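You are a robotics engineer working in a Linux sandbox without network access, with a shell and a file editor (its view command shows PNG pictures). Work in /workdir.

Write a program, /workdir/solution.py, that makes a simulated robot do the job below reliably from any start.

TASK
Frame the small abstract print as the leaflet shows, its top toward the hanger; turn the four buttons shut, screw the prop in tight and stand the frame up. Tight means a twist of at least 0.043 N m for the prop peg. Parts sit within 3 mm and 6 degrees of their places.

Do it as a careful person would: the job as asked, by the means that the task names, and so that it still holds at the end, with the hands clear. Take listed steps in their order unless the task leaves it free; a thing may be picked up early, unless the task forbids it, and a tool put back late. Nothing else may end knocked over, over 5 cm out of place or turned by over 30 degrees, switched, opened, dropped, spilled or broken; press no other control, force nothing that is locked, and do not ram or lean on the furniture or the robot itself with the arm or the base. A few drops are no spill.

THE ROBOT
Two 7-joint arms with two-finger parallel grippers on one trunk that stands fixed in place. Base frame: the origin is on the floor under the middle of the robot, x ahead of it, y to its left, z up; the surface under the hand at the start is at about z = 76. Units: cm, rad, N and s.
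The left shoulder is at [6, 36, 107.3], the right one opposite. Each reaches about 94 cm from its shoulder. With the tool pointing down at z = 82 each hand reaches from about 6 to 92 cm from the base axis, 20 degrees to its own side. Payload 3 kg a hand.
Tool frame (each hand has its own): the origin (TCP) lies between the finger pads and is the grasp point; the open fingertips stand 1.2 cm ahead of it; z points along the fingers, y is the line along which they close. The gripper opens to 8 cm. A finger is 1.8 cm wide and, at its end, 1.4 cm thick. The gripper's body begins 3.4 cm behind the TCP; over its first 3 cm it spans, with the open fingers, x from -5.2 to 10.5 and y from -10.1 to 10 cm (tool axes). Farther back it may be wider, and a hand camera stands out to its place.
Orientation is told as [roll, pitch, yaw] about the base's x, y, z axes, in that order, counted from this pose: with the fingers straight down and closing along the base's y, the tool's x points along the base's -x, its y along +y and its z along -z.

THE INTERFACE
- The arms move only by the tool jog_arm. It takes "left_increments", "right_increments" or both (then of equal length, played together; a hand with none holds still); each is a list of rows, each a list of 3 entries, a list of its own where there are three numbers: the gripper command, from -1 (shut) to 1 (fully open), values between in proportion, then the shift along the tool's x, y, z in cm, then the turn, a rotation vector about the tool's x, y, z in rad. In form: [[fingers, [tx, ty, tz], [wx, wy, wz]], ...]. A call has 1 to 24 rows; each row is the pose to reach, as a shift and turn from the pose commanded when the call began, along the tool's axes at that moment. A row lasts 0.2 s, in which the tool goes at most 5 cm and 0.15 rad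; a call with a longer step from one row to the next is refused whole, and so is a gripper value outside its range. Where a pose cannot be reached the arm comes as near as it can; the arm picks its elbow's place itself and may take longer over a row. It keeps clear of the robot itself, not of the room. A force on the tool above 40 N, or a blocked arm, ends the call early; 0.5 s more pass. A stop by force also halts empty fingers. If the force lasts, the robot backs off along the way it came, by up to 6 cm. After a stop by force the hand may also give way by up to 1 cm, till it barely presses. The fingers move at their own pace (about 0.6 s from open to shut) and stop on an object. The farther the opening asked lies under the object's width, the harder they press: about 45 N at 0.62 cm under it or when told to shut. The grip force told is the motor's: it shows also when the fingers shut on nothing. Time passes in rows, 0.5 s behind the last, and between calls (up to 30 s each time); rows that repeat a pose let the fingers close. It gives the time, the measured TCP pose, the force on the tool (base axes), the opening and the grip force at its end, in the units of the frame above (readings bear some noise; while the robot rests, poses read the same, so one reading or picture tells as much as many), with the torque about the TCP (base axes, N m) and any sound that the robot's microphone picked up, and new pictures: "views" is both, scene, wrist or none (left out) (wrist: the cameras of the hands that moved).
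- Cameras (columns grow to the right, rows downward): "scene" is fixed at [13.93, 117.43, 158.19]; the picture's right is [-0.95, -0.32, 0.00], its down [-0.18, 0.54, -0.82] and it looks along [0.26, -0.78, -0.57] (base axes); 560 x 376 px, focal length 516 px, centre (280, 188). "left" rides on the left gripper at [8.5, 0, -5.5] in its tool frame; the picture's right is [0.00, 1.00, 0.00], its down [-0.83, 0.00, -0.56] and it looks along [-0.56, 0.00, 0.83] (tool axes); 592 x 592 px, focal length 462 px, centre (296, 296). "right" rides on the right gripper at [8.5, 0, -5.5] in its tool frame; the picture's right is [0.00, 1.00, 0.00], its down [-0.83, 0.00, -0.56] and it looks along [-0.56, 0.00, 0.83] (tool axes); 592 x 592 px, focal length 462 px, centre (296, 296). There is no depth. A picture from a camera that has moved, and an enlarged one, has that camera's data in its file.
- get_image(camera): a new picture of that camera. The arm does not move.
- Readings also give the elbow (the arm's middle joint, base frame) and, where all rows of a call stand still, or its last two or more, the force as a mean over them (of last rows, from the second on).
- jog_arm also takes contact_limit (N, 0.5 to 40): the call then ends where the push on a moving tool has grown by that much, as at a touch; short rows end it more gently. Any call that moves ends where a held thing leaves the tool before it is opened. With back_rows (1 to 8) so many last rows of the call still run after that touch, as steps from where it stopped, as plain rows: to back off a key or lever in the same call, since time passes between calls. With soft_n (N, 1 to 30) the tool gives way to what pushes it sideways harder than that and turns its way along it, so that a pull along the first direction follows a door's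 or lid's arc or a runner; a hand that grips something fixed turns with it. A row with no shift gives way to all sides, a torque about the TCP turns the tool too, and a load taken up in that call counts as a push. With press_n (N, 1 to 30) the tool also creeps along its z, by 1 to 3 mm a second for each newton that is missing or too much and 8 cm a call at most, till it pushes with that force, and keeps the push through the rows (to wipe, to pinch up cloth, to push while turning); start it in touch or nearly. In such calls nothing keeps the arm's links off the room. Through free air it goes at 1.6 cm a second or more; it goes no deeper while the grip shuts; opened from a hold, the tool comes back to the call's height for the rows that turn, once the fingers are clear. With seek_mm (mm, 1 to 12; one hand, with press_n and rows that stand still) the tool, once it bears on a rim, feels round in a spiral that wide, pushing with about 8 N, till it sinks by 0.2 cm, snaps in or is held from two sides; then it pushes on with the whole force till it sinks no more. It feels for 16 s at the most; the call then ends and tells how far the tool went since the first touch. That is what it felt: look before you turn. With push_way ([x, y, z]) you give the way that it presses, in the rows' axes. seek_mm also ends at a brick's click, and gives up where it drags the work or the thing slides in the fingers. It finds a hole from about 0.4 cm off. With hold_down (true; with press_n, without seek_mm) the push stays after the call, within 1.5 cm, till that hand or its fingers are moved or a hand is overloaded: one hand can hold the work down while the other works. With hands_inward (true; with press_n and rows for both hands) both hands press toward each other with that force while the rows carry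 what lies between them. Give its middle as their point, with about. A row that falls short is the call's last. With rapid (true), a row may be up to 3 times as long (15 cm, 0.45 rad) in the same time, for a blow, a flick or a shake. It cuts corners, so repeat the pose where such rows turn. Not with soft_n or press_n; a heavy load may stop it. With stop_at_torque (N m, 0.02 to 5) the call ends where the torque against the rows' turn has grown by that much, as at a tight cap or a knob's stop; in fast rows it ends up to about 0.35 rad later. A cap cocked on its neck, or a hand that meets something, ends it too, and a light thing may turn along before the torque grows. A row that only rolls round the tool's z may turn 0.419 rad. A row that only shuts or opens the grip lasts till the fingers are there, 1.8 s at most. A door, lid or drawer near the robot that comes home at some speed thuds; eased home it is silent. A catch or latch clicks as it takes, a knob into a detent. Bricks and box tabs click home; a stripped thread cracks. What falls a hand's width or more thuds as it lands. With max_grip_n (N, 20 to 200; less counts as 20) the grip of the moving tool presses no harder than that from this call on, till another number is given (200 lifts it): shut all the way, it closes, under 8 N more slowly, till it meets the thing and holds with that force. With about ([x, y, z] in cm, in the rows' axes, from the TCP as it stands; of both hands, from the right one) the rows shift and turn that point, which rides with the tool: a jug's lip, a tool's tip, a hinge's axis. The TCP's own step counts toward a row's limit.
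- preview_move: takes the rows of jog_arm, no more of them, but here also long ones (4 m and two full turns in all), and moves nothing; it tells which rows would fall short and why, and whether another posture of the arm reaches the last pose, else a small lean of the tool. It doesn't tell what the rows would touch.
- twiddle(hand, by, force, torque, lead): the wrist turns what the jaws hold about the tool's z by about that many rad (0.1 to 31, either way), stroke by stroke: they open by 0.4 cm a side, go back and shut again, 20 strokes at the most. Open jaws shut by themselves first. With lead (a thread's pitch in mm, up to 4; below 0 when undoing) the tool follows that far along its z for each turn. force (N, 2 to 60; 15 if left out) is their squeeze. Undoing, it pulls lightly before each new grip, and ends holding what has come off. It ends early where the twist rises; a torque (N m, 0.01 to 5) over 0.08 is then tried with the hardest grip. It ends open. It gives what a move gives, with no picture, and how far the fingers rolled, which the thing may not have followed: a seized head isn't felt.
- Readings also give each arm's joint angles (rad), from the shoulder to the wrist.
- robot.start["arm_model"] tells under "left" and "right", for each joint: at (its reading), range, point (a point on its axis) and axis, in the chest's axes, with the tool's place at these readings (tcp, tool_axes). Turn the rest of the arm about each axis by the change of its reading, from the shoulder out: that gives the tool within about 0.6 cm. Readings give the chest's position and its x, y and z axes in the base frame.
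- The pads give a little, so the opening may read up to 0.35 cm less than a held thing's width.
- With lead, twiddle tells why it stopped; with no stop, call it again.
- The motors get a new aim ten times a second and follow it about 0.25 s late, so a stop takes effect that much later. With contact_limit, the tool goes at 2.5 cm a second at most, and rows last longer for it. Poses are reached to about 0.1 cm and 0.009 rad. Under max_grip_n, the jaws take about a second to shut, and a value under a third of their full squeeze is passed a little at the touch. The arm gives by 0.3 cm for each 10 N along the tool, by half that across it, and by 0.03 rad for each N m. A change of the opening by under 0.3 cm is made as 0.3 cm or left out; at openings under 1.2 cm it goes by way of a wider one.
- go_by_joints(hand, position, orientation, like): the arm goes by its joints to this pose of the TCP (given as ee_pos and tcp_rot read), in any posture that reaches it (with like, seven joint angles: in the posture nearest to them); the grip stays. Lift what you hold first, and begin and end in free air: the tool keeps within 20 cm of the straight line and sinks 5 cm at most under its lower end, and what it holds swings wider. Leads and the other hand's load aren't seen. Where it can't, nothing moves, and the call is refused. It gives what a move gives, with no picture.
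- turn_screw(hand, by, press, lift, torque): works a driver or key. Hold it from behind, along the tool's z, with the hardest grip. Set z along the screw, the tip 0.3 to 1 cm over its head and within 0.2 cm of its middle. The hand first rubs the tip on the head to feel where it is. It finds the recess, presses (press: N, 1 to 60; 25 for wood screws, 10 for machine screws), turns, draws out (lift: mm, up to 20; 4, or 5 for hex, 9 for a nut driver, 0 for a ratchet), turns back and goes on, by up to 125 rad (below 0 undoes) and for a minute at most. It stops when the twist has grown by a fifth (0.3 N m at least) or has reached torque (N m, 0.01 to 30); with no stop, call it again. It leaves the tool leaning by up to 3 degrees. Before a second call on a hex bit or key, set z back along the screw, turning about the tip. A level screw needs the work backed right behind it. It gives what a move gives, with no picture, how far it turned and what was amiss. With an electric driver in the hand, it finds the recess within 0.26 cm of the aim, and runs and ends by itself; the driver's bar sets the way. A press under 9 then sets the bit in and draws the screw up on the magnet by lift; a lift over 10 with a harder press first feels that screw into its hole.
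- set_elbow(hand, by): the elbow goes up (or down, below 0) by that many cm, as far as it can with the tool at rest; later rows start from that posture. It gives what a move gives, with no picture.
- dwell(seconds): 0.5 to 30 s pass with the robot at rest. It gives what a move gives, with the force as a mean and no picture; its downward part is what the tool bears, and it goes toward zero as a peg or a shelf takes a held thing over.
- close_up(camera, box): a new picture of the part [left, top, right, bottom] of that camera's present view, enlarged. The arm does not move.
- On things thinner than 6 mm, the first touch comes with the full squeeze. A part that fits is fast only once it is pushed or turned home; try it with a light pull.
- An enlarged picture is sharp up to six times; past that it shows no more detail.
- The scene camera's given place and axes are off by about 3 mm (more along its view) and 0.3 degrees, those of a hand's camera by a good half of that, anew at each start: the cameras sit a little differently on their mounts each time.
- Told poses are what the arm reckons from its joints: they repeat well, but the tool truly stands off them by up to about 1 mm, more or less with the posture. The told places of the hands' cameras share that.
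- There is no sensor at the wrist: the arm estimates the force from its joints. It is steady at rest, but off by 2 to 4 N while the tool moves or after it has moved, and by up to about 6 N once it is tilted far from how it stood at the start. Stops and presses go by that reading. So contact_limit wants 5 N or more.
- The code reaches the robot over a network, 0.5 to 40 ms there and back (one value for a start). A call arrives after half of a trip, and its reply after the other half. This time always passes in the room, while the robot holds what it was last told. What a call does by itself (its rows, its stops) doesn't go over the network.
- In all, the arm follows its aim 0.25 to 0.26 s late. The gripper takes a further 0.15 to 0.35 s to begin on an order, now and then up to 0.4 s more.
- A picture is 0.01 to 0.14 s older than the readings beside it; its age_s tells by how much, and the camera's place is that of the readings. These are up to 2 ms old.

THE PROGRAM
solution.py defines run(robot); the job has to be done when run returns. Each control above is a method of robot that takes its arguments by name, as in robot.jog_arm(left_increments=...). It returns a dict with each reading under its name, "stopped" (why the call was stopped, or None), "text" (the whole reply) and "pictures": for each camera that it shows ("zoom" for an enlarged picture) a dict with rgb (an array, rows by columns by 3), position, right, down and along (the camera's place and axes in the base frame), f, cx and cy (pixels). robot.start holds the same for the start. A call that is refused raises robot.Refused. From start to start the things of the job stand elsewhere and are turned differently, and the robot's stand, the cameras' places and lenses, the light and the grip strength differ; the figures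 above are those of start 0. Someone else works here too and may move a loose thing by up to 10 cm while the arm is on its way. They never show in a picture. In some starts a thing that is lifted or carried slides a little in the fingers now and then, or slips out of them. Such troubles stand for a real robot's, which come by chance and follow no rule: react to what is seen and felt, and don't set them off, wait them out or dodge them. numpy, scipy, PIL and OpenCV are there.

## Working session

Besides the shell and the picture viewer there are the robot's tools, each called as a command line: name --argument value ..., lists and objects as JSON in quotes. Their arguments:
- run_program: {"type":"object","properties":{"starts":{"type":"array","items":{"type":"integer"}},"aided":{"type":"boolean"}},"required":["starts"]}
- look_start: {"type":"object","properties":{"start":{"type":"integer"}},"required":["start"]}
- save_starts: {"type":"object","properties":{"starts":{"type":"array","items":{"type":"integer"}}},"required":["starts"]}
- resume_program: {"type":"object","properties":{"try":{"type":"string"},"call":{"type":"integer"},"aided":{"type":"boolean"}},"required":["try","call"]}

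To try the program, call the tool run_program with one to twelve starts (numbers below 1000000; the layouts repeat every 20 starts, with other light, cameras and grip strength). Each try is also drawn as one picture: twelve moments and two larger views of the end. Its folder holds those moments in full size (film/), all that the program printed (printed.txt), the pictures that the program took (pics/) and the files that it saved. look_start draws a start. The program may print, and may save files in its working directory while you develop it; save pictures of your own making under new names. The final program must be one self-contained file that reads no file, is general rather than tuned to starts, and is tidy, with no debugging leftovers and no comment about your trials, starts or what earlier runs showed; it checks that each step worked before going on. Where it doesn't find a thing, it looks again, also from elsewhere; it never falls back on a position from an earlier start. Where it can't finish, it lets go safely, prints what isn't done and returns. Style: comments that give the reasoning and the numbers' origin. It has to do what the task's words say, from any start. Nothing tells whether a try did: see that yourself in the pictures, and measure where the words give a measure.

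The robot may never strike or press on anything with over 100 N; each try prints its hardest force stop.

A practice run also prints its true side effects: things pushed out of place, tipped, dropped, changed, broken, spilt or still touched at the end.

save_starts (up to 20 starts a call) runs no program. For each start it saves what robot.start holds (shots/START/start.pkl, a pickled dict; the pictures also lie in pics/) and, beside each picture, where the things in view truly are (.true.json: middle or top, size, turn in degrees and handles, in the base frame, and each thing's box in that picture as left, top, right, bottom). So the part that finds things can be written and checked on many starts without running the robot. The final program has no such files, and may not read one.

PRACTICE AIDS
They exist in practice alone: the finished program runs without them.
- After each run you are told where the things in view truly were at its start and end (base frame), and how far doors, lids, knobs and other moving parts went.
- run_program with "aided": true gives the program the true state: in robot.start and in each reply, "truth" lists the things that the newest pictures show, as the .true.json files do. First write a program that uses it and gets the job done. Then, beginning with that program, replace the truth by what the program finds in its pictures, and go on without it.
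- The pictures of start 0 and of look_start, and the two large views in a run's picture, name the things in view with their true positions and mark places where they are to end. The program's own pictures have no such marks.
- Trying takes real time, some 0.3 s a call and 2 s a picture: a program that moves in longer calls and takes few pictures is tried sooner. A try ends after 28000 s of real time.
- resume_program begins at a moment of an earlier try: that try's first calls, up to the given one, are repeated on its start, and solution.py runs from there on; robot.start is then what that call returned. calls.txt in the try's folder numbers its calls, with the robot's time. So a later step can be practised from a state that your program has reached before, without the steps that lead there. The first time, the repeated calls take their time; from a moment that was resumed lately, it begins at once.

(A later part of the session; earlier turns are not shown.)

```bash
cd /workdir && ls && ls dev runs | tail -80 && wc -l src/*.py && cat dev/b.sh
```

```text
__pycache__
all_truth.txt
dev
pics
runs
shots
solution.py
src
start0
060_start61
060_start65
060_start69
060_start73
060_start77
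061_start69
061_start73
062_start20
062_start69
062_start73
062_start77
063_start61
063_start73
063_start77
064_start49
064_start57
064_start72
064_start73
065_start106
065_start108
065_start110
065_start111
065_start114
066_start103
066_start115
066_start116
066_start118
066_start119
067_start108
068_start108
069_start108
070_start108
071_start108
072_start108
073_start103
073_start108
073_start111
073_start116
074_start103
074_start108
074_start111
074_start115
074_start119
075_start108
076_start108
077_start100
077_start101
077_start102
077_start104
077_start105
078_start107
078_start109
078_start112
078_start113
078_start117
079_start109
080_start109
081_start123
081_start126
081_start128
081_start130
081_start131
081_start134
081_start135
081_start136
081_start138
081_start139
081_start140
081_start149
082_start140
082_start149
083_start149
084_start149
085_start149
086_start123
086_start140
086_start149
087_start123
087_start140
087_start149
  238 src/a_core.py
  341 src/b_vision.py
  788 src/c_steps.py
 1367 total
#!/bin/sh
# usage: b.sh [extra dev file]   (dev build);  b.sh final
cd /workdir
if [ "$1" = final ]; then cat src/*.py > solution.py
elif [ -n "$1" ]; then cat src/*.py dev/dbg.py dev/$1.py > solution.py
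else cat src/*.py dev/dbg.py > solution.py; fi
python3 -m py_compile solution.py
```

```bash
cd /workdir && cat src/a_core.py
```

```text
"""Frame the small abstract print, shut the four buttons, screw in the prop and stand the frame up.

The order is the leaflet's: into the frame, which lies face down, go the pane, the window mount, the print
(face down, its arrow toward the hanger) and the backing; then come the buttons and the prop peg.

The plates have 1 mm of play a side, which is less than the cameras' told places are good for. So each hand
camera is first calibrated on the frame. Each part is measured, by fitting its edges to a picture, just before
it is taken, and the free hand watches a carried part and the frame together while the two are lined up.
Each step is checked by the opening, by touch or in a picture, and is done again if it has not worked.

Lengths are in cm and angles in rad, in the base frame unless said otherwise.
"""
import math
from collections import namedtuple

import cv2
import numpy as np
from scipy.optimize import least_squares
from scipy.spatial.transform import Rotation

# ---------------------------------------------------------------- the robot
# These figures are from the robot's description.
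X, Y, Z = np.eye(3)
DOWN = np.diag([-1.0, 1.0, -1.0])            # tool axes at roll = pitch = yaw = 0
CAMERA_AT = np.array([8.5, 0.0, -5.5])       # hand camera in the tool frame; below, its right, down and along
CAMERA_AXES = np.array([[0, 1, 0], [-0.8274, 0, -0.5616], [-0.5616, 0, 0.8274]]).T
SHOULDER_X, SHOULDER_Y = 6, 36
TIP = 1.2                                    # the fingertips stand this far ahead of the TCP
HARD, LIGHT = 200, 20                        # N: the two ends of max_grip_n
MOST_ROWS = 24

deg = math.radians


class Trouble(Exception):
    """A step did not work; the message says which."""


class Lost(Trouble):
    """The thing in the hand has slipped out of it."""


def unit(v):
    return np.asarray(v, float) / np.linalg.norm(v)


def turn(axis, angle):
    return Rotation.from_rotvec(unit(axis) * angle).as_matrix()


def rotvec(R):
    return Rotation.from_matrix(R).as_rotvec()


def wrap(angle, period=2 * math.pi):
    return (angle + period / 2) % period - period / 2


class Pose:
    """A rigid placement: origin p, axes in the columns of R. Called with points, it places them."""

    def __init__(self, p, R=np.eye(3)):
        self.p, self.R = np.array(p, float), np.array(R, float)

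    def __call__(self, points):
        return np.asarray(points, float) @ self.R.T + self.p

    def __mul__(self, other):
        return Pose(self(other.p), self.R @ other.R)

    def inv(self):
        return Pose(-self.R.T @ self.p, self.R.T)

    def shifted(self, d):
        return Pose(self.p + d, self.R)

    def turned(self, axis, angle, about):
        Q = turn(axis, angle)
        return Pose(about + Q @ (self.p - about), Q @ self.R)

    @property
    def yaw(self):
        return math.atan2(self.R[1, 0], self.R[0, 0])


def nudge(v):
    """The pose of a shift v[:3] and a rotation vector v[3:]."""
    return Pose(v[:3], Rotation.from_rotvec(v[3:]).as_matrix())


def level(x, y, z, yaw):
    return Pose([x, y, z], turn(Z, yaw))


def in_plane(x, y, yaw):
    return level(x, y, 0, yaw)


def flat(pose, z):
    return level(*pose.p[:2], z, pose.yaw)


def close(a, b, shift, angle):
    return np.linalg.norm(a.p - b.p) < shift and np.linalg.norm(rotvec(a.R.T @ b.R)) < angle


def line(a, b, step):
    """Poses from a (left out) to b, in steps within what a row allows (5 cm, 0.15 rad)."""
    w = rotvec(b.R @ a.R.T)
    n = max(1, math.ceil(np.linalg.norm(b.p - a.p) / step), math.ceil(np.linalg.norm(w) / 0.13))
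    return [Pose(a.p + (b.p - a.p) * s, Rotation.from_rotvec(w * s).as_matrix() @ a.R) for s in np.arange(1, n + 1) / n]


def tool_down(point, yaw):
    return Pose(point, turn(Z, yaw) @ DOWN)


def camera_pose(eye, target, down=X):
    """The tool pose that puts its camera at eye, looking at target, with the picture's down toward `down`."""
    along = unit(np.subtract(target, eye))
    down = unit(down - along * (down @ along))
    R = np.array([np.cross(down, along), down, along]).T @ CAMERA_AXES.T
    return Pose(np.asarray(eye) - R @ CAMERA_AT, R)


class Hand:
    """One arm with its gripper and camera."""

    def __init__(self, cell, name):
        self.cell, self.name = cell, name
        self.side = 1 if name == "left" else -1
        # Rows count from the commanded pose, so that is kept. `asked` is the opening that the next rows will ask for.
        self.aim, self.asked = self.pose, self.read("opening")
        self.mount_error = Pose([0, 0, 0])    # the true camera in the told camera's axes

    def read(self, key):
        return self.cell.last[f"{self.name}_{key}"]

    @property
    def pose(self):
        return Pose(self.read("ee_pos"), Rotation.from_euler("xyz", self.read("tcp_rot")).as_matrix() @ DOWN)

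    @property
    def arrived(self):
        """A free arm comes within 1 mm and 0.009 rad of its aim."""
        return close(self.aim, self.pose, 0.15, 0.012)

    @property
    def loaded(self):
        """Told to shut, the fingers are still apart. The thinnest part reads 0.2 between the pads."""
        return self.asked == 0 and self.read("opening") > 0.1

    def holds(self, width):
        """The opening fits a part of that width. The pads give, so it may read a good deal less."""
        return width * 0.5 < self.read("opening") < width + 0.25

    def check_load(self):
        if not self.loaded:
            raise Lost(f"a part slipped out of the {self.name} hand")

    def span(self, point):
        """How far the point lies from the shoulder, seen from above."""
        return math.dist(point[:2], (SHOULDER_X, SHOULDER_Y * self.side))

    def farthest(self, y, radius):
        """The x at which a point at y lies that far from the shoulder."""
        return SHOULDER_X + math.sqrt(radius ** 2 - (y - SHOULDER_Y * self.side) ** 2)

    def follow(self, poses, openings=None, **options):
        """Go through the poses, one row each. Returns why the arm stopped early, or None."""
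        openings = [self.asked] * len(poses) if openings is None else openings
        for i in range(0, len(poses), MOST_ROWS):
            batch = list(zip(poses, openings))[i:i + MOST_ROWS]
            steps = [(self.aim.inv() * pose, opening) for pose, opening in batch]
            rows = [[float(np.clip(opening / 4 - 1, -1, 1)), step.p.tolist(), rotvec(step.R).tolist()] for step, opening in steps]
            reply = self.cell.call("jog_arm", **{f"{self.name}_increments": rows}, **options)
            self.aim, self.asked = batch[-1]
            if reply["stopped"] or "out of reach" in reply["text"]:
                self.aim = self.pose
                return reply["stopped"] or "out of reach"
        return None

    def move(self, *goals, step=4.0, **options):
        """Go to the goals in turn, in straight lines and by at most `step` a row."""
        return self.follow([q for a, b in zip((self.aim,) + goals, goals) for q in line(a, b, step)], **options)

    def go(self, *goals, step=4.0):
        """Move through free air, where a stop or a pose out of reach is trouble."""
        loaded = self.loaded
        stopped = self.move(*goals, step=step)
        if stopped or not self.arrived:
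            self.cell.rest()    # emptied fingers also take a second to shut
        if loaded:
            self.check_load()
        if stopped:
            raise Trouble(f"the {self.name} arm did not get to {goals[-1].p.round(1)}: {stopped}")
        if not self.arrived:    # a stop or a press has moved the commanded pose
            self.aim = self.pose

    def swing(self, goal, like):
        """Go to the goal by the joints, in the posture nearest to `like`."""
        try:
            reply = self.cell.call("go_by_joints", hand=self.name, position=goal.p.tolist(), like=like,
                                   orientation=Rotation.from_matrix(goal.R @ DOWN).as_euler("xyz").tolist())
            self.aim = self.pose if reply["stopped"] else goal
        except self.cell.robot.Refused:
            pass    # nothing has moved, and the next rows go on from the posture that it has

    def land(self, touch):
        """Come down to the touch from 8 mm over it, the last 4 mm at 2.5 mm a second, so that the fingertips do not knock."""
        return self.follow([touch.shifted(Z * z) for z in (0.6, *np.linspace(0.4, 0, 9))])

    def jaws(self, opening, **options):
        return self.follow([self.aim], [opening], **options)

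    def take(self, grip, width, limit, force=HARD):
        """Go the last bit to the grip slowly and shut, unless the fingers land on something with `limit` newtons."""
        if not self.move(grip, step=0.4, contact_limit=limit):
            self.jaws(0, max_grip_n=force)
        return self.holds(width)


class Cell:
    """The robot and its newest readings."""

    def __init__(self, robot):
        self.robot, self.last = robot, robot.start
        self.left, self.right = Hand(self, "left"), Hand(self, "right")

    def call(self, name, **arguments):
        reply = getattr(self.robot, name)(**arguments)
        if "left_ee_pos" in reply:
            self.last = reply
        return reply

    def rest(self):
        """Let the arms come to rest. When a call returns, they may still have a millimetre or two to go."""
        self.call("dwell", seconds=0.6)
```

```bash
cd /workdir && sed -n 1,420p src/c_steps.py
```

```text
# ---------------------------------------------------------------- handling
# Pane and print are wider than the jaws open, so they are pinched by their faces at the edge that overhangs the
# rails. The gripper's body reaches 10 cm to the side, 3.4 cm behind the TCP. With the TCP 3.2 cm over the table,
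# the fingers have to point down by 54 degrees for the body to clear it; any steeper, the pinch slips more easily.
PINCH_PITCH = deg(56)
BITE = 1.15           # so much of the 1.75 cm pad gets under a plate before the finger meets the board
DRAWN = 0.7           # the plate is first drawn out so far over the board's end; at this pitch, half of that adds to the bite
BODY_CORNER = np.array([0, PLATE[1] + 9.5, 0])   # where the body then comes lowest, from the plate's middle
BODY_ROOM = 3.2       # it is 2 cm to either side there, and the rest is margin
CARRY_TILT = deg(42)  # the flattest tilt at which the body clears the table while a plate's low edge is in the frame
HANDOVER = deg(40)    # the frame's roll at which the body of a hand on its raised rail is well clear of the table
STANDING = deg(108)   # the frame's pitch 1 degree before the peg, 3.3 cm from its bottom edge, meets the table
NEAREST = 37          # x at which a hand with a plate still passes in front of its own shoulder
REACH = 78            # from the shoulder, with the fingers pointing down at the table and the arm not yet stretched
SEARCH = 12           # somebody may have moved a thing by up to 10 cm


def under_edge(edge, inward, pitch, opening, overlap, camera):
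    """The tool pose, pitched down toward `inward`, whose lower pad bears on `edge` at `overlap` from its tip.

    Of the two such poses, it is the one with the hand's camera toward `camera`.
    """
    z = inward * math.cos(pitch) - Z * math.sin(pitch)
    x = np.cross(Z, inward)
    x *= np.sign(x @ camera)
    up = inward * math.sin(pitch) + Z * math.cos(pitch)
    return Pose(edge + up * opening / 2 + z * (overlap - TIP), np.array([x, np.cross(z, x), z]).T)


def slant_gap(slant, overlap):
    """The opening at which one pad is on a plate's edge and the other's tip on its face."""
    return overlap * math.tan(slant) + THICK / math.cos(slant)


def from_above(hand, plate, y, depth):
    """The tool pose with the fingertips `depth` under the plate's face, at y on its cross line.

    The elbow does not fold enough for a wrist under 32 cm from the shoulder, so for a nearer plate the hand
    leans out by up to 15 degrees, which dips the tips' corners by 2 mm, and goes up to 1.5 cm farther along
    the plate. Any farther, a finger would come down on a button when the plate is laid in.
    """
    near = np.interp(hand.span(plate([0, y, 0])), [26, 34], [1, 0])
    return plate * Pose([1.5 * near, y, TIP - depth + 0.2 * near], turn(Y, deg(15) * near) @ DOWN)


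def entering(frame, seat, tilt, gap, height):
    """A plate with its left side raised by tilt, its low edge `gap` from the rebate's right wall and `height` over seat."""
    return frame * Pose([0, gap - REBATE[1], seat + height], turn(X, tilt)) * Pose([0, PLATE[1], THICK])


def raised(foot, pitch, roll):
    """The frame with its bottom left corner on the table at foot, its right side raised by roll and its top by pitch."""
    heel = Z * FRAME_DEPTH * max(-math.cos(pitch), 0)    # past upright it stands on its back edge
    return foot * Pose(heel, turn(Y, pitch) @ turn(X, -roll)) * Pose(-CORNER)


class Job:
    """The steps of the job. `held` is always a part's pose in the axes of the tool that holds it."""

    def __init__(self, robot):
        self.cell = Cell(robot)
        self.left, self.right = self.cell.left, self.cell.right
        self.frame = None      # as last seen
        self.places = {}       # the plates on their rails, as last seen
        self.bench = None      # x and y of the free place between the two boards
        self.laid = 0          # plates in the frame

    @property
    def seat(self):
        """The height, from the frame's back, on which the next plate comes to lie."""
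        return LEDGE + self.laid * THICK

    # ------------------------------------------------------------ the two hands
    def other(self, hand):
        return self.right if hand is self.left else self.left

    def hand_for(self, *points):
        """The hand that has all the points nearest to the middle of its reach, which runs from 26 cm to REACH."""
        return min((self.left, self.right), key=lambda hand: max(abs(hand.span(p) - (26 + REACH) / 2) for p in points))

    def home(self, hand):
        """High and out to the side, where the other hand does not meet it, and short of the tall things at the back."""
        return camera_pose([28, 50 * hand.side, TABLE + 48], [46, 50 * hand.side, TABLE])

    def unwind(self, hand):
        """Go back to the plain posture, elbow up and joints 3, 5 and 7 at zero, from which each joint has room to turn.

        The hand may swing 20 cm wide on the way, so the left one first leaves the side where the lamp hangs.
        """
        free = self.home(hand).shifted(Y * (-38 if hand is self.left else 14))
        hand.move(free)
        hand.swing(free, [-0.5 * (hand is self.left), -0.6, 0, 2.3, 0, 1.6, 0])

    def park(self, hand):
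        if not close(hand.aim, self.home(hand), 0.01, 0.01):
            self.unwind(hand)
            hand.move(self.home(hand))

    # ------------------------------------------------------------ looking
    def picture(self, hand):
        self.cell.rest()    # a picture is older than the camera's place that is told with it
        return View(self.cell.call("get_image", camera=hand.name)["pictures"][hand.name], hand.mount_error)

    def look(self, hand, eye, target, down=X):
        """A picture from eye. If the arm falls short of it, the picture from where it got to will serve."""
        hand.move(camera_pose(eye, target, down))
        return self.picture(hand)

    def look_down(self, hand, part, aside=(0, 0)):
        """A picture from 34 cm over the part, where a pixel is 0.7 mm, or from as near to there as the arm reaches well."""
        return self.look(hand, [np.clip(part.p[0] - 2 + aside[0], 28, 52), part.p[1] + aside[1], TABLE + 37], part.p)

    def find(self, hand, part, guess, reach=SEARCH):
        """Search for the part from 52 cm up, where the picture spans 70 cm, from one viewpoint after another."""
        hand.asked = 8
        for dx, dy in ((0, 0), (-SEARCH, 0), (SEARCH, 0), (0, -SEARCH), (0, SEARCH)):
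            target = guess.p + [dx, dy, 0]
            view = self.look(hand, [np.clip(target[0] - 20, 26, 45), target[1], TABLE + 52], target)
            pose, hits = fit_loosely(view, part.edges, search(view, part, guess, reach))
            if sound(hits) and hits.min() > 0.5:
                return flat(pose, guess.p[2])
        raise Trouble(f"the {part.name} is nowhere to be seen")

    def measure(self, hand, part, guess, look):
        """The part's exact pose in a picture that look(guess) takes; if it has gone from there, it is sought first."""
        for _ in range(3):
            view = look(guess)
            pose, hits = fit(view, part.edges, guess)
            if sound(hits):
                return pose, view
            if self.other(hand).asked > 0:    # an empty hand gets out of the picture
                self.park(self.other(hand))
            guess = self.find(hand, part, guess)
        raise Trouble(f"the {part.name} does not show clearly")

    def measure_plate(self, hand, part, aside=(0, 0)):
        self.places[part.name], _ = self.measure(hand, part, self.places[part.name], lambda at: self.look_down(hand, at, aside))
        return self.places[part.name]

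    def measure_frame(self, hand, look, part):
        frame, view = self.measure(hand, part, self.frame, look)
        # The outline is the same from both ends, so the end with the hanger is carried over.
        self.frame = frame if abs(wrap(frame.yaw - self.frame.yaw)) < math.pi / 2 else frame * in_plane(0, 0, math.pi)
        return view

    def inspect_frame(self, hand):
        return self.measure_frame(hand, lambda frame: self.look_down(hand, frame), THE_FULL_FRAME)

    def watch_frame(self, hand):
        """Measure the frame from 18 cm to the hand's own side, where it can stay while the other hand works."""
        def look(frame):
            aside = frame.R[:, 1] * hand.side
            eye = frame.p + aside * 18 + Z * 33
            return self.look(hand, [min(eye[0], 62), *eye[1:]], frame.p + Z * 4, aside)
        return self.measure_frame(hand, look, THE_FRAME if self.laid < 4 else THE_FULL_FRAME)

    def calibrate(self, hand):
        """Look at the frame from above and from three sides. The camera's error turns with the hand; the frame does not."""
        self.frame = self.find(hand, THE_FRAME, self.frame)
        views = [self.look_down(hand, self.frame)]
        for yaw in (80, 0, -80)[::hand.side]:
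            way = turn(Z, deg(yaw)) @ X
            views.append(self.look(hand, self.frame.p - way * 17 + Z * 31, self.frame.p, way))
        hand.mount_error, self.frame = fit_mount(views, self.frame)
        self.park(hand)

    def survey(self):
        """The frame lies between two boards: pane and mount on its left; print, backing and peg on its right."""
        self.park(self.right)
        self.park(self.left)
        # The first search covers all that both hands reach: 28 cm each way from the middle of it.
        self.frame = self.find(self.left, THE_FRAME, level(52, 10, TABLE + FRAME_DEPTH, 0), 28)
        self.park(self.left)
        # The nearer plate of each board is some 20 cm to the side of the frame, and the two boards are abreast.
        x, y = self.frame.p[:2]
        picture = self.find(self.right, THE_PRINT, level(x - 7, y - 21, ON_RAILS, 0), SEARCH + 2)
        self.park(self.right)
        mount = self.find(self.left, THE_MOUNT, level(picture.p[0], y + 19, ON_RAILS, 0))
        self.park(self.left)
        self.places = {THE_PANE.name: mount * in_plane(0, PAIR, 0), THE_MOUNT.name: mount,
                       THE_PRINT.name: picture, THE_BACKING.name: picture * in_plane(0, -PAIR, 0)}
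        self.bench = np.array([picture.p[0], (picture.p[1] + mount.p[1]) / 2])
        self.calibrate(self.right)
        self.calibrate(self.left)

    # ------------------------------------------------------------ the frame
    def place_frame(self):
        """Lay the frame between the boards, hanger toward the robot, far enough back to leave room to pinch the print."""
        hand, corner = self.left, self.places[THE_PRINT.name](BODY_CORNER)
        # Reach is short back there, so the last 1.2 cm of that room are made by drawing the print forward.
        goal = level(corner[0] + FRAME[0] + BODY_ROOM - 1.2, self.bench[1], TABLE + FRAME_DEPTH, 0)
        for _ in range(4):
            view = self.inspect_frame(hand)
            top, bottom = (view.coolness(self.frame, [end * (FRAME[0] + REBATE[0]) / 2, 0, 0], [0.25, 1.5]) for end in (-1, 1))
            if bottom < top:    # the hanger is brass
                self.frame = self.frame * in_plane(0, 0, math.pi)
            if close(self.frame, goal, 1.0, deg(4)):
                return
            self.move_frame(hand, goal)
        raise Trouble("the frame could not be laid in place")

    def move_frame(self, hand, goal):
        """Carry the frame by its near rail, 3 mm over the table. To turn round it has to rise over the boards' rails."""
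        end = min((-1, 1), key=lambda s: self.frame([s, 0, 0])[0])
        half_turn = end == 1
        rail = self.frame([end * (FRAME[0] + REBATE[0]) / 2, 0, self.seat + 0.2 + TIP])
        grip = tool_down(rail, wrap(self.frame.yaw, math.pi) + hand.side * math.pi / 2 * (1 if half_turn else -1))
        hand.asked = 3.0
        hand.go(grip.shifted(Z * 8), grip.shifted(Z * 2))
        if hand.take(grip, FRAME[0] - REBATE[0], 12):
            held, start = grip.inv() * self.frame, self.frame.shifted(Z * (4.5 if half_turn else 0.3))
            # A half turn goes clockwise, the way in which the wrist has room.
            angle = wrap(goal.yaw - self.frame.yaw + math.pi / 2 * half_turn) - math.pi / 2 * half_turn
            path = [start.turned(Z, angle * s, start.p).shifted((goal.p - self.frame.p) * s) * held.inv()
                    for s in np.linspace(0, 1, 31 if half_turn else 11)]
            if not (hand.move(path[0], step=1.5) or hand.follow(path)):
                hand.move(goal.shifted(Z * 0.4) * held.inv(), step=0.6)
                hand.move(goal.shifted(Z * 0.05) * held.inv(), step=0.08)    # slowly, so that it does not knock
            self.frame = flat(hand.pose * held, goal.p[2])
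        hand.jaws(3)
        hand.go(hand.aim.shifted(Z * 10))

    def pull_frame(self):
        """Draw the frame forward, with the fingertips behind its near rail, to where it will have room to stand."""
        x, y = self.bench
        # The right hand brings backing and peg, so it has to reach the boss. Under x = 35 the elbows fold too tightly.
        goal = max(min(x, self.right.farthest(y, REACH - 2) - BOSS), x - 7, 35)
        for _ in range(3):
            if self.frame.p[0] < goal + 1.5:
                return
            # The fingers, 1.8 cm wide, go down 4 mm clear of the rail.
            hook = tool_down(self.frame([0.9 + 0.4 - REBATE[0], 0, self.seat + TIP]), self.frame.yaw)
            way = X * (goal - self.frame.p[0])
            hand = self.hand_for(hook.p, hook.p + way)
            self.park(self.other(hand))
            hand.asked = 8
            hand.go(hook.shifted(Z * 8), hook.shifted(Z * 0.7))
            hand.land(hook.shifted(-Z * 0.1))
            hand.move(hand.aim.shifted(way - X * 0.4), step=1)
            hand.go(hand.aim.shifted(X * 0.2 + Z * 10))
            self.frame = self.frame.shifted(way)
            self.inspect_frame(hand)
        raise Trouble("the frame could not be drawn forward")

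    # ------------------------------------------------------------ taking a plate by its edge
    def draw(self, hand, plate, way):
        """Slide the plate over its rails with both fingertips on its face. Aimed 1.5 mm low, they press with 5 N."""
        touch = from_above(hand, plate, 0, 0.15)
        hand.asked = 6    # the tips then stay between the rails' ends
        if not (hand.move(touch.shifted(Z * 8), touch.shifted(Z * 0.8)) or hand.land(touch)):
            hand.move(touch.shifted(way), step=0.3)
        hand.go(hand.aim.shifted(Z * 8))

    def pinch_up(self, hand, plate, overlap, camera):
        """Close on the plate's left edge from aslant, one pad under it, and raise that edge till the pads lie flat."""
        inward = -plate.R[:, 1]
        edge = plate([0, PLATE[1], -THICK])
        up = inward * math.sin(PINCH_PITCH) + Z * math.cos(PINCH_PITCH)
        gap = slant_gap(PINCH_PITCH, overlap)
        # Of 7 mm to spare, 5.5 are under the plate: the upper tip has to land first, or the lower pad shoves the plate away.
        hand.asked = gap + 0.7
        start = under_edge(edge - up * 0.55, inward, PINCH_PITCH, hand.asked, overlap, camera)
        back = -start.R[:, 2]
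        if camera @ X > 0:
            # The wrist has the room to turn half round only clockwise, and to turn back only with joint 5 near zero.
            hand.go(tool_down(start.p + Z * 18, -math.pi / 2))
            hand.swing(start.shifted(back * 3 + Z * 8), [-0.2, 0.7, 0.9, 2.6, 0, -0.1, -2.6])
        hand.go(start.shifted(back * 3 + Z * 8), start.shifted(back * 3))
        if hand.follow([start.shifted(back * d) for d in (2, 1.2, 0.6, 0.2, 0)], contact_limit=12):
            return False
        hand.jaws(0, max_grip_n=HARD)
        if hand.read("opening") < gap / 2:
            return False
        radius = PLATE[1] + RAIL_END    # the plate tips about the rails' far ends

        def rolled(s):
            tilt, pitch = CARRY_TILT * s, PINCH_PITCH + (CARRY_TILT - PINCH_PITCH) * s
            at = edge + radius * (Z * math.sin(tilt) + inward * (1 - math.cos(tilt)))
            return under_edge(at, inward, pitch, slant_gap(pitch - tilt, overlap), overlap, camera)
        if not hand.follow([rolled(s) for s in np.linspace(0, 1, 21)[1:]]):
            hand.move(hand.aim.shifted(Z * 5), step=1.5)
        return hand.holds(THICK)

    def pick_by_edge(self, hand, part, aside, camera):
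        """Pinch the plate at the middle of its left edge, once it has been drawn to where there is room. Returns the bite."""
        first = None
        for attempt in range(1, 17):
            self.unwind(hand)
            plate = self.measure_plate(hand, part, aside)
            if first is None or not close(plate, first, 5, deg(20)):    # farther than a failed pinch can shove it
                first = plate
            # The gripper's body has to clear the frame, and the lower finger the board's end.
            # Every fourth round the plate is tried where it lies.
            x, y, _ = self.frame.inv()(plate(BODY_CORNER))
            forward = np.clip(x + FRAME[0] + BODY_ROOM, 0, 3) if abs(y) < FRAME[1] + 8 else 0
            outward = DRAWN - first.inv()(plate.p)[1]
            bite = BITE + np.clip(DRAWN - outward, 0, DRAWN) / 2
            if attempt % 4 and (forward > 0.6 or not -0.4 < outward < 0.3):
                way = plate.R @ [-forward, outward, 0]
                self.draw(hand, plate, way)
                self.places[part.name] = plate.shifted(way)
            elif self.pinch_up(hand, plate, bite, camera):
                return bite
            else:
                hand.jaws(3)
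                hand.go(hand.aim.shifted(-hand.aim.R[:, 2] * 3))
                hand.go(tool_down(hand.aim.p + Z * 10, -math.pi / 2 * (camera @ X > 0)))
        raise Trouble(f"the {part.name} could not be picked up")

    def turn_over(self, hand):
        """Roll the plate half round. With the fingers pointing down the wrist has the room for that."""
        x, y = hand.aim.p[:2]
        over = turn(hand.aim.R[:, 2], math.pi) @ hand.aim.R
        hand.go(tool_down([x, y, TABLE + 26], -math.pi / 2))    # the plate hangs 13 cm down, and the peg stands 9 cm high
        self.unwind(hand)
        hand.go(Pose([max(x, NEAREST + 3), self.frame.p[1] + 10, TABLE + 30], over))

    # ------------------------------------------------------------ putting a plate in
    def in_hand(self, hand, model, held):
        """How the plate lies in the hand, as the other hand sees it."""
        watcher = self.other(hand)
        for _ in range(3):
            view, found = self.picture(watcher), []
            hand.check_load()
            for reach in (0.25, 0.8, 2):    # the smaller the slide, the likelier
                plate, hits = fit(view, model, hand.pose * held, reach, deg(5) * reach, PINCHED, held.inv().p)
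                # The gripper hides up to half of a plate, and the pane shows only against the table. A piece of
                # an end and a long side place it. Had it slid farther than the pads are long, it would be gone.
                end, side = hits[:-2].max(), hits[-2:].max()
                if end >= 0.3 and side >= 0.5 and np.linalg.norm((plate * held.inv()).p - hand.pose.p) < 1.5:
                    found.append((hits.mean() - 0.1 * reach, hand.pose.inv() * plate))
            if found:
                return max(found, key=lambda candidate: candidate[0])[1], view
            watcher.move(watcher.aim.shifted([3, 2 * watcher.side, 0]))
        raise Trouble("the plate does not show in the hand")

    def line_up(self, hand, model, place, held):
        """Bring the plate to the place, within half of its 1 mm of play lengthwise and at its corners.

        The arm sticks on tiny moves, so it corrects by coming anew from above; and the plate may slide between
        the pads at any time, so each round ends with a look. The last rounds allow all of the play. Returns how
        the plate rides on the aim, or None if it has not come to its place or the frame has left its own.
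        """
        bias = in_plane(0, 0, 0)
        for slack in (1, 1, 1, 1, 1.5, 2):
            aim = place * bias * held.inv()
            hand.go(aim.shifted(Z * 1.5), aim, step=1)
            lag = place.inv() * hand.pose * held
            bias = in_plane(-0.6 * lag.p[0], 0, -0.6 * lag.yaw) * bias    # only part of the arm's lag repeats
            held, view = self.in_hand(hand, model, held)
            miss = place.inv() * hand.pose * held
            along = max(abs(miss.p[0]), abs(miss(-Y * PLATE[1])[0]))    # shift and turn add up at the low edge, which goes in first
            if along < 0.045 * slack and abs(miss.yaw) < deg(0.35) * slack and np.linalg.norm(miss.p[1:]) < 0.25:
                return hand.aim.inv() * place * Pose([0, *miss.p[1:]]) if still_there(view, self.frame) else None
        return None

    def dip(self, hand, model, riding):
        """Lower the plate's low edge to 3.5 mm under the rim. Returns how far the plate has twisted, and whether all is well.

        A corner of a steep plate that lands on the rim instead twists it between the pads by 3 degrees, and may shove the frame.
        """
        place = entering(self.frame, self.seat, CARRY_TILT, 0.45, -0.35 - self.seat)
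        hand.go(place * riding.inv(), step=0.15)
        held, view = self.in_hand(hand, model, riding)
        twist = (place.inv() * hand.pose * held).yaw
        return twist, abs(twist) < deg(1.2) and still_there(view, self.frame)

    def offer_up(self, hand, model, tilt, held, check=None):
        """Carry the tilted plate to the frame's rim, under the other hand's eye. Returns how it rides on the aim.

        Its low edge keeps 5 mm from the rebate's right wall, so that only its place lengthwise has to be exact.
        """
        start, onward = hand.aim, Pose([0, 0, 0])
        for _ in range(4):
            self.watch_frame(self.other(hand))
            high = entering(self.frame, self.seat, tilt, 0.5, 6) * held.inv()
            between = Pose([max(start.p[0], NEAREST), high.p[1], max(high.p[2], start.p[2])], high.R)
            hand.go(between, high)
            held, view = self.in_hand(hand, model, held)
            if check:
                check(view, hand.pose * held)
            place = entering(self.frame, self.seat, tilt, 0.45, 0.5 - self.seat) * onward
            riding = still_there(view, self.frame) and self.line_up(hand, model, place, held)
            if riding:
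                twist, entered = self.dip(hand, model, riding * onward.inv()) if tilt == CARRY_TILT else (0, True)
                if entered:
                    return riding * onward.inv()
                onward = onward.shifted(-X * math.copysign(0.1, twist))    # by the play, away from the corner that has caught
            hand.go(high, between, start)
        raise Trouble("the plate could not be lined up with the frame")

    def lay_in(self, hand, model, overlap, check=None):
        """Set the pinched plate's low edge in the rebate, let it down on the lower finger, and draw that out."""
        seat, tilted = self.seat, Pose([0, 0, 0], turn(X, CARRY_TILT))
        held = under_edge(tilted([0, PLATE[1], -THICK]), -Y, CARRY_TILT, THICK, overlap, -X).inv() * tilted
        held = self.offer_up(hand, model, CARRY_TILT, held, check)
        hand.move(*[entering(self.frame, seat, CARRY_TILT, gap, 0.1) * held.inv() for gap in (0.45, 0.2)], step=0.3)
        hand.jaws(1.5)
        inward = -self.frame.R[:, 1]
        along, overlap = self.frame.inv()(hand.aim.p)[0], TIP - held([0, PLATE[1], -THICK])[2]

        def lowered(tilt, pitch, opening, overlap):
            edge = entering(self.frame, seat, tilt, THICK * math.sin(tilt), 0)([along, PLATE[1], -THICK])
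            return under_edge(edge, inward, pitch, opening, overlap, -X)
        # The hand steepens, to keep its body off the table, and opens, to keep the upper finger off the plate. The steep
        # pad also urges the plate against the far wall. It ends with the 1.35 cm thick finger 2.5 mm over the frame.
        end_pitch, end_overlap = deg(70), 0.7
        end_tilt = math.asin((0.25 + 1.35 * math.cos(end_pitch) + end_overlap * math.sin(end_pitch) - seat) / (2 * PLATE[1]))
        stages = np.linspace([CARRY_TILT - deg(3), CARRY_TILT, 1.5, overlap], [end_tilt, end_pitch, 9.5, end_overlap], 17)[1:]
        stages[:, 2] = np.minimum(stages[:, 2], 5.5)
        hand.follow([lowered(*stage) for stage in stages], stages[:, 2])
        hand.move(hand.aim.shifted(-inward * 1.0), step=0.15)
        hand.go(hand.aim.shifted(Z * 4))

    def feel(self, hand, x, deepest):
        """How far over its seat the top plate lies at x, felt with the open fingertips near its two sides."""
        seat = self.seat
        touch = tool_down(self.frame([x, 0, seat + TIP]), self.frame.yaw)
```

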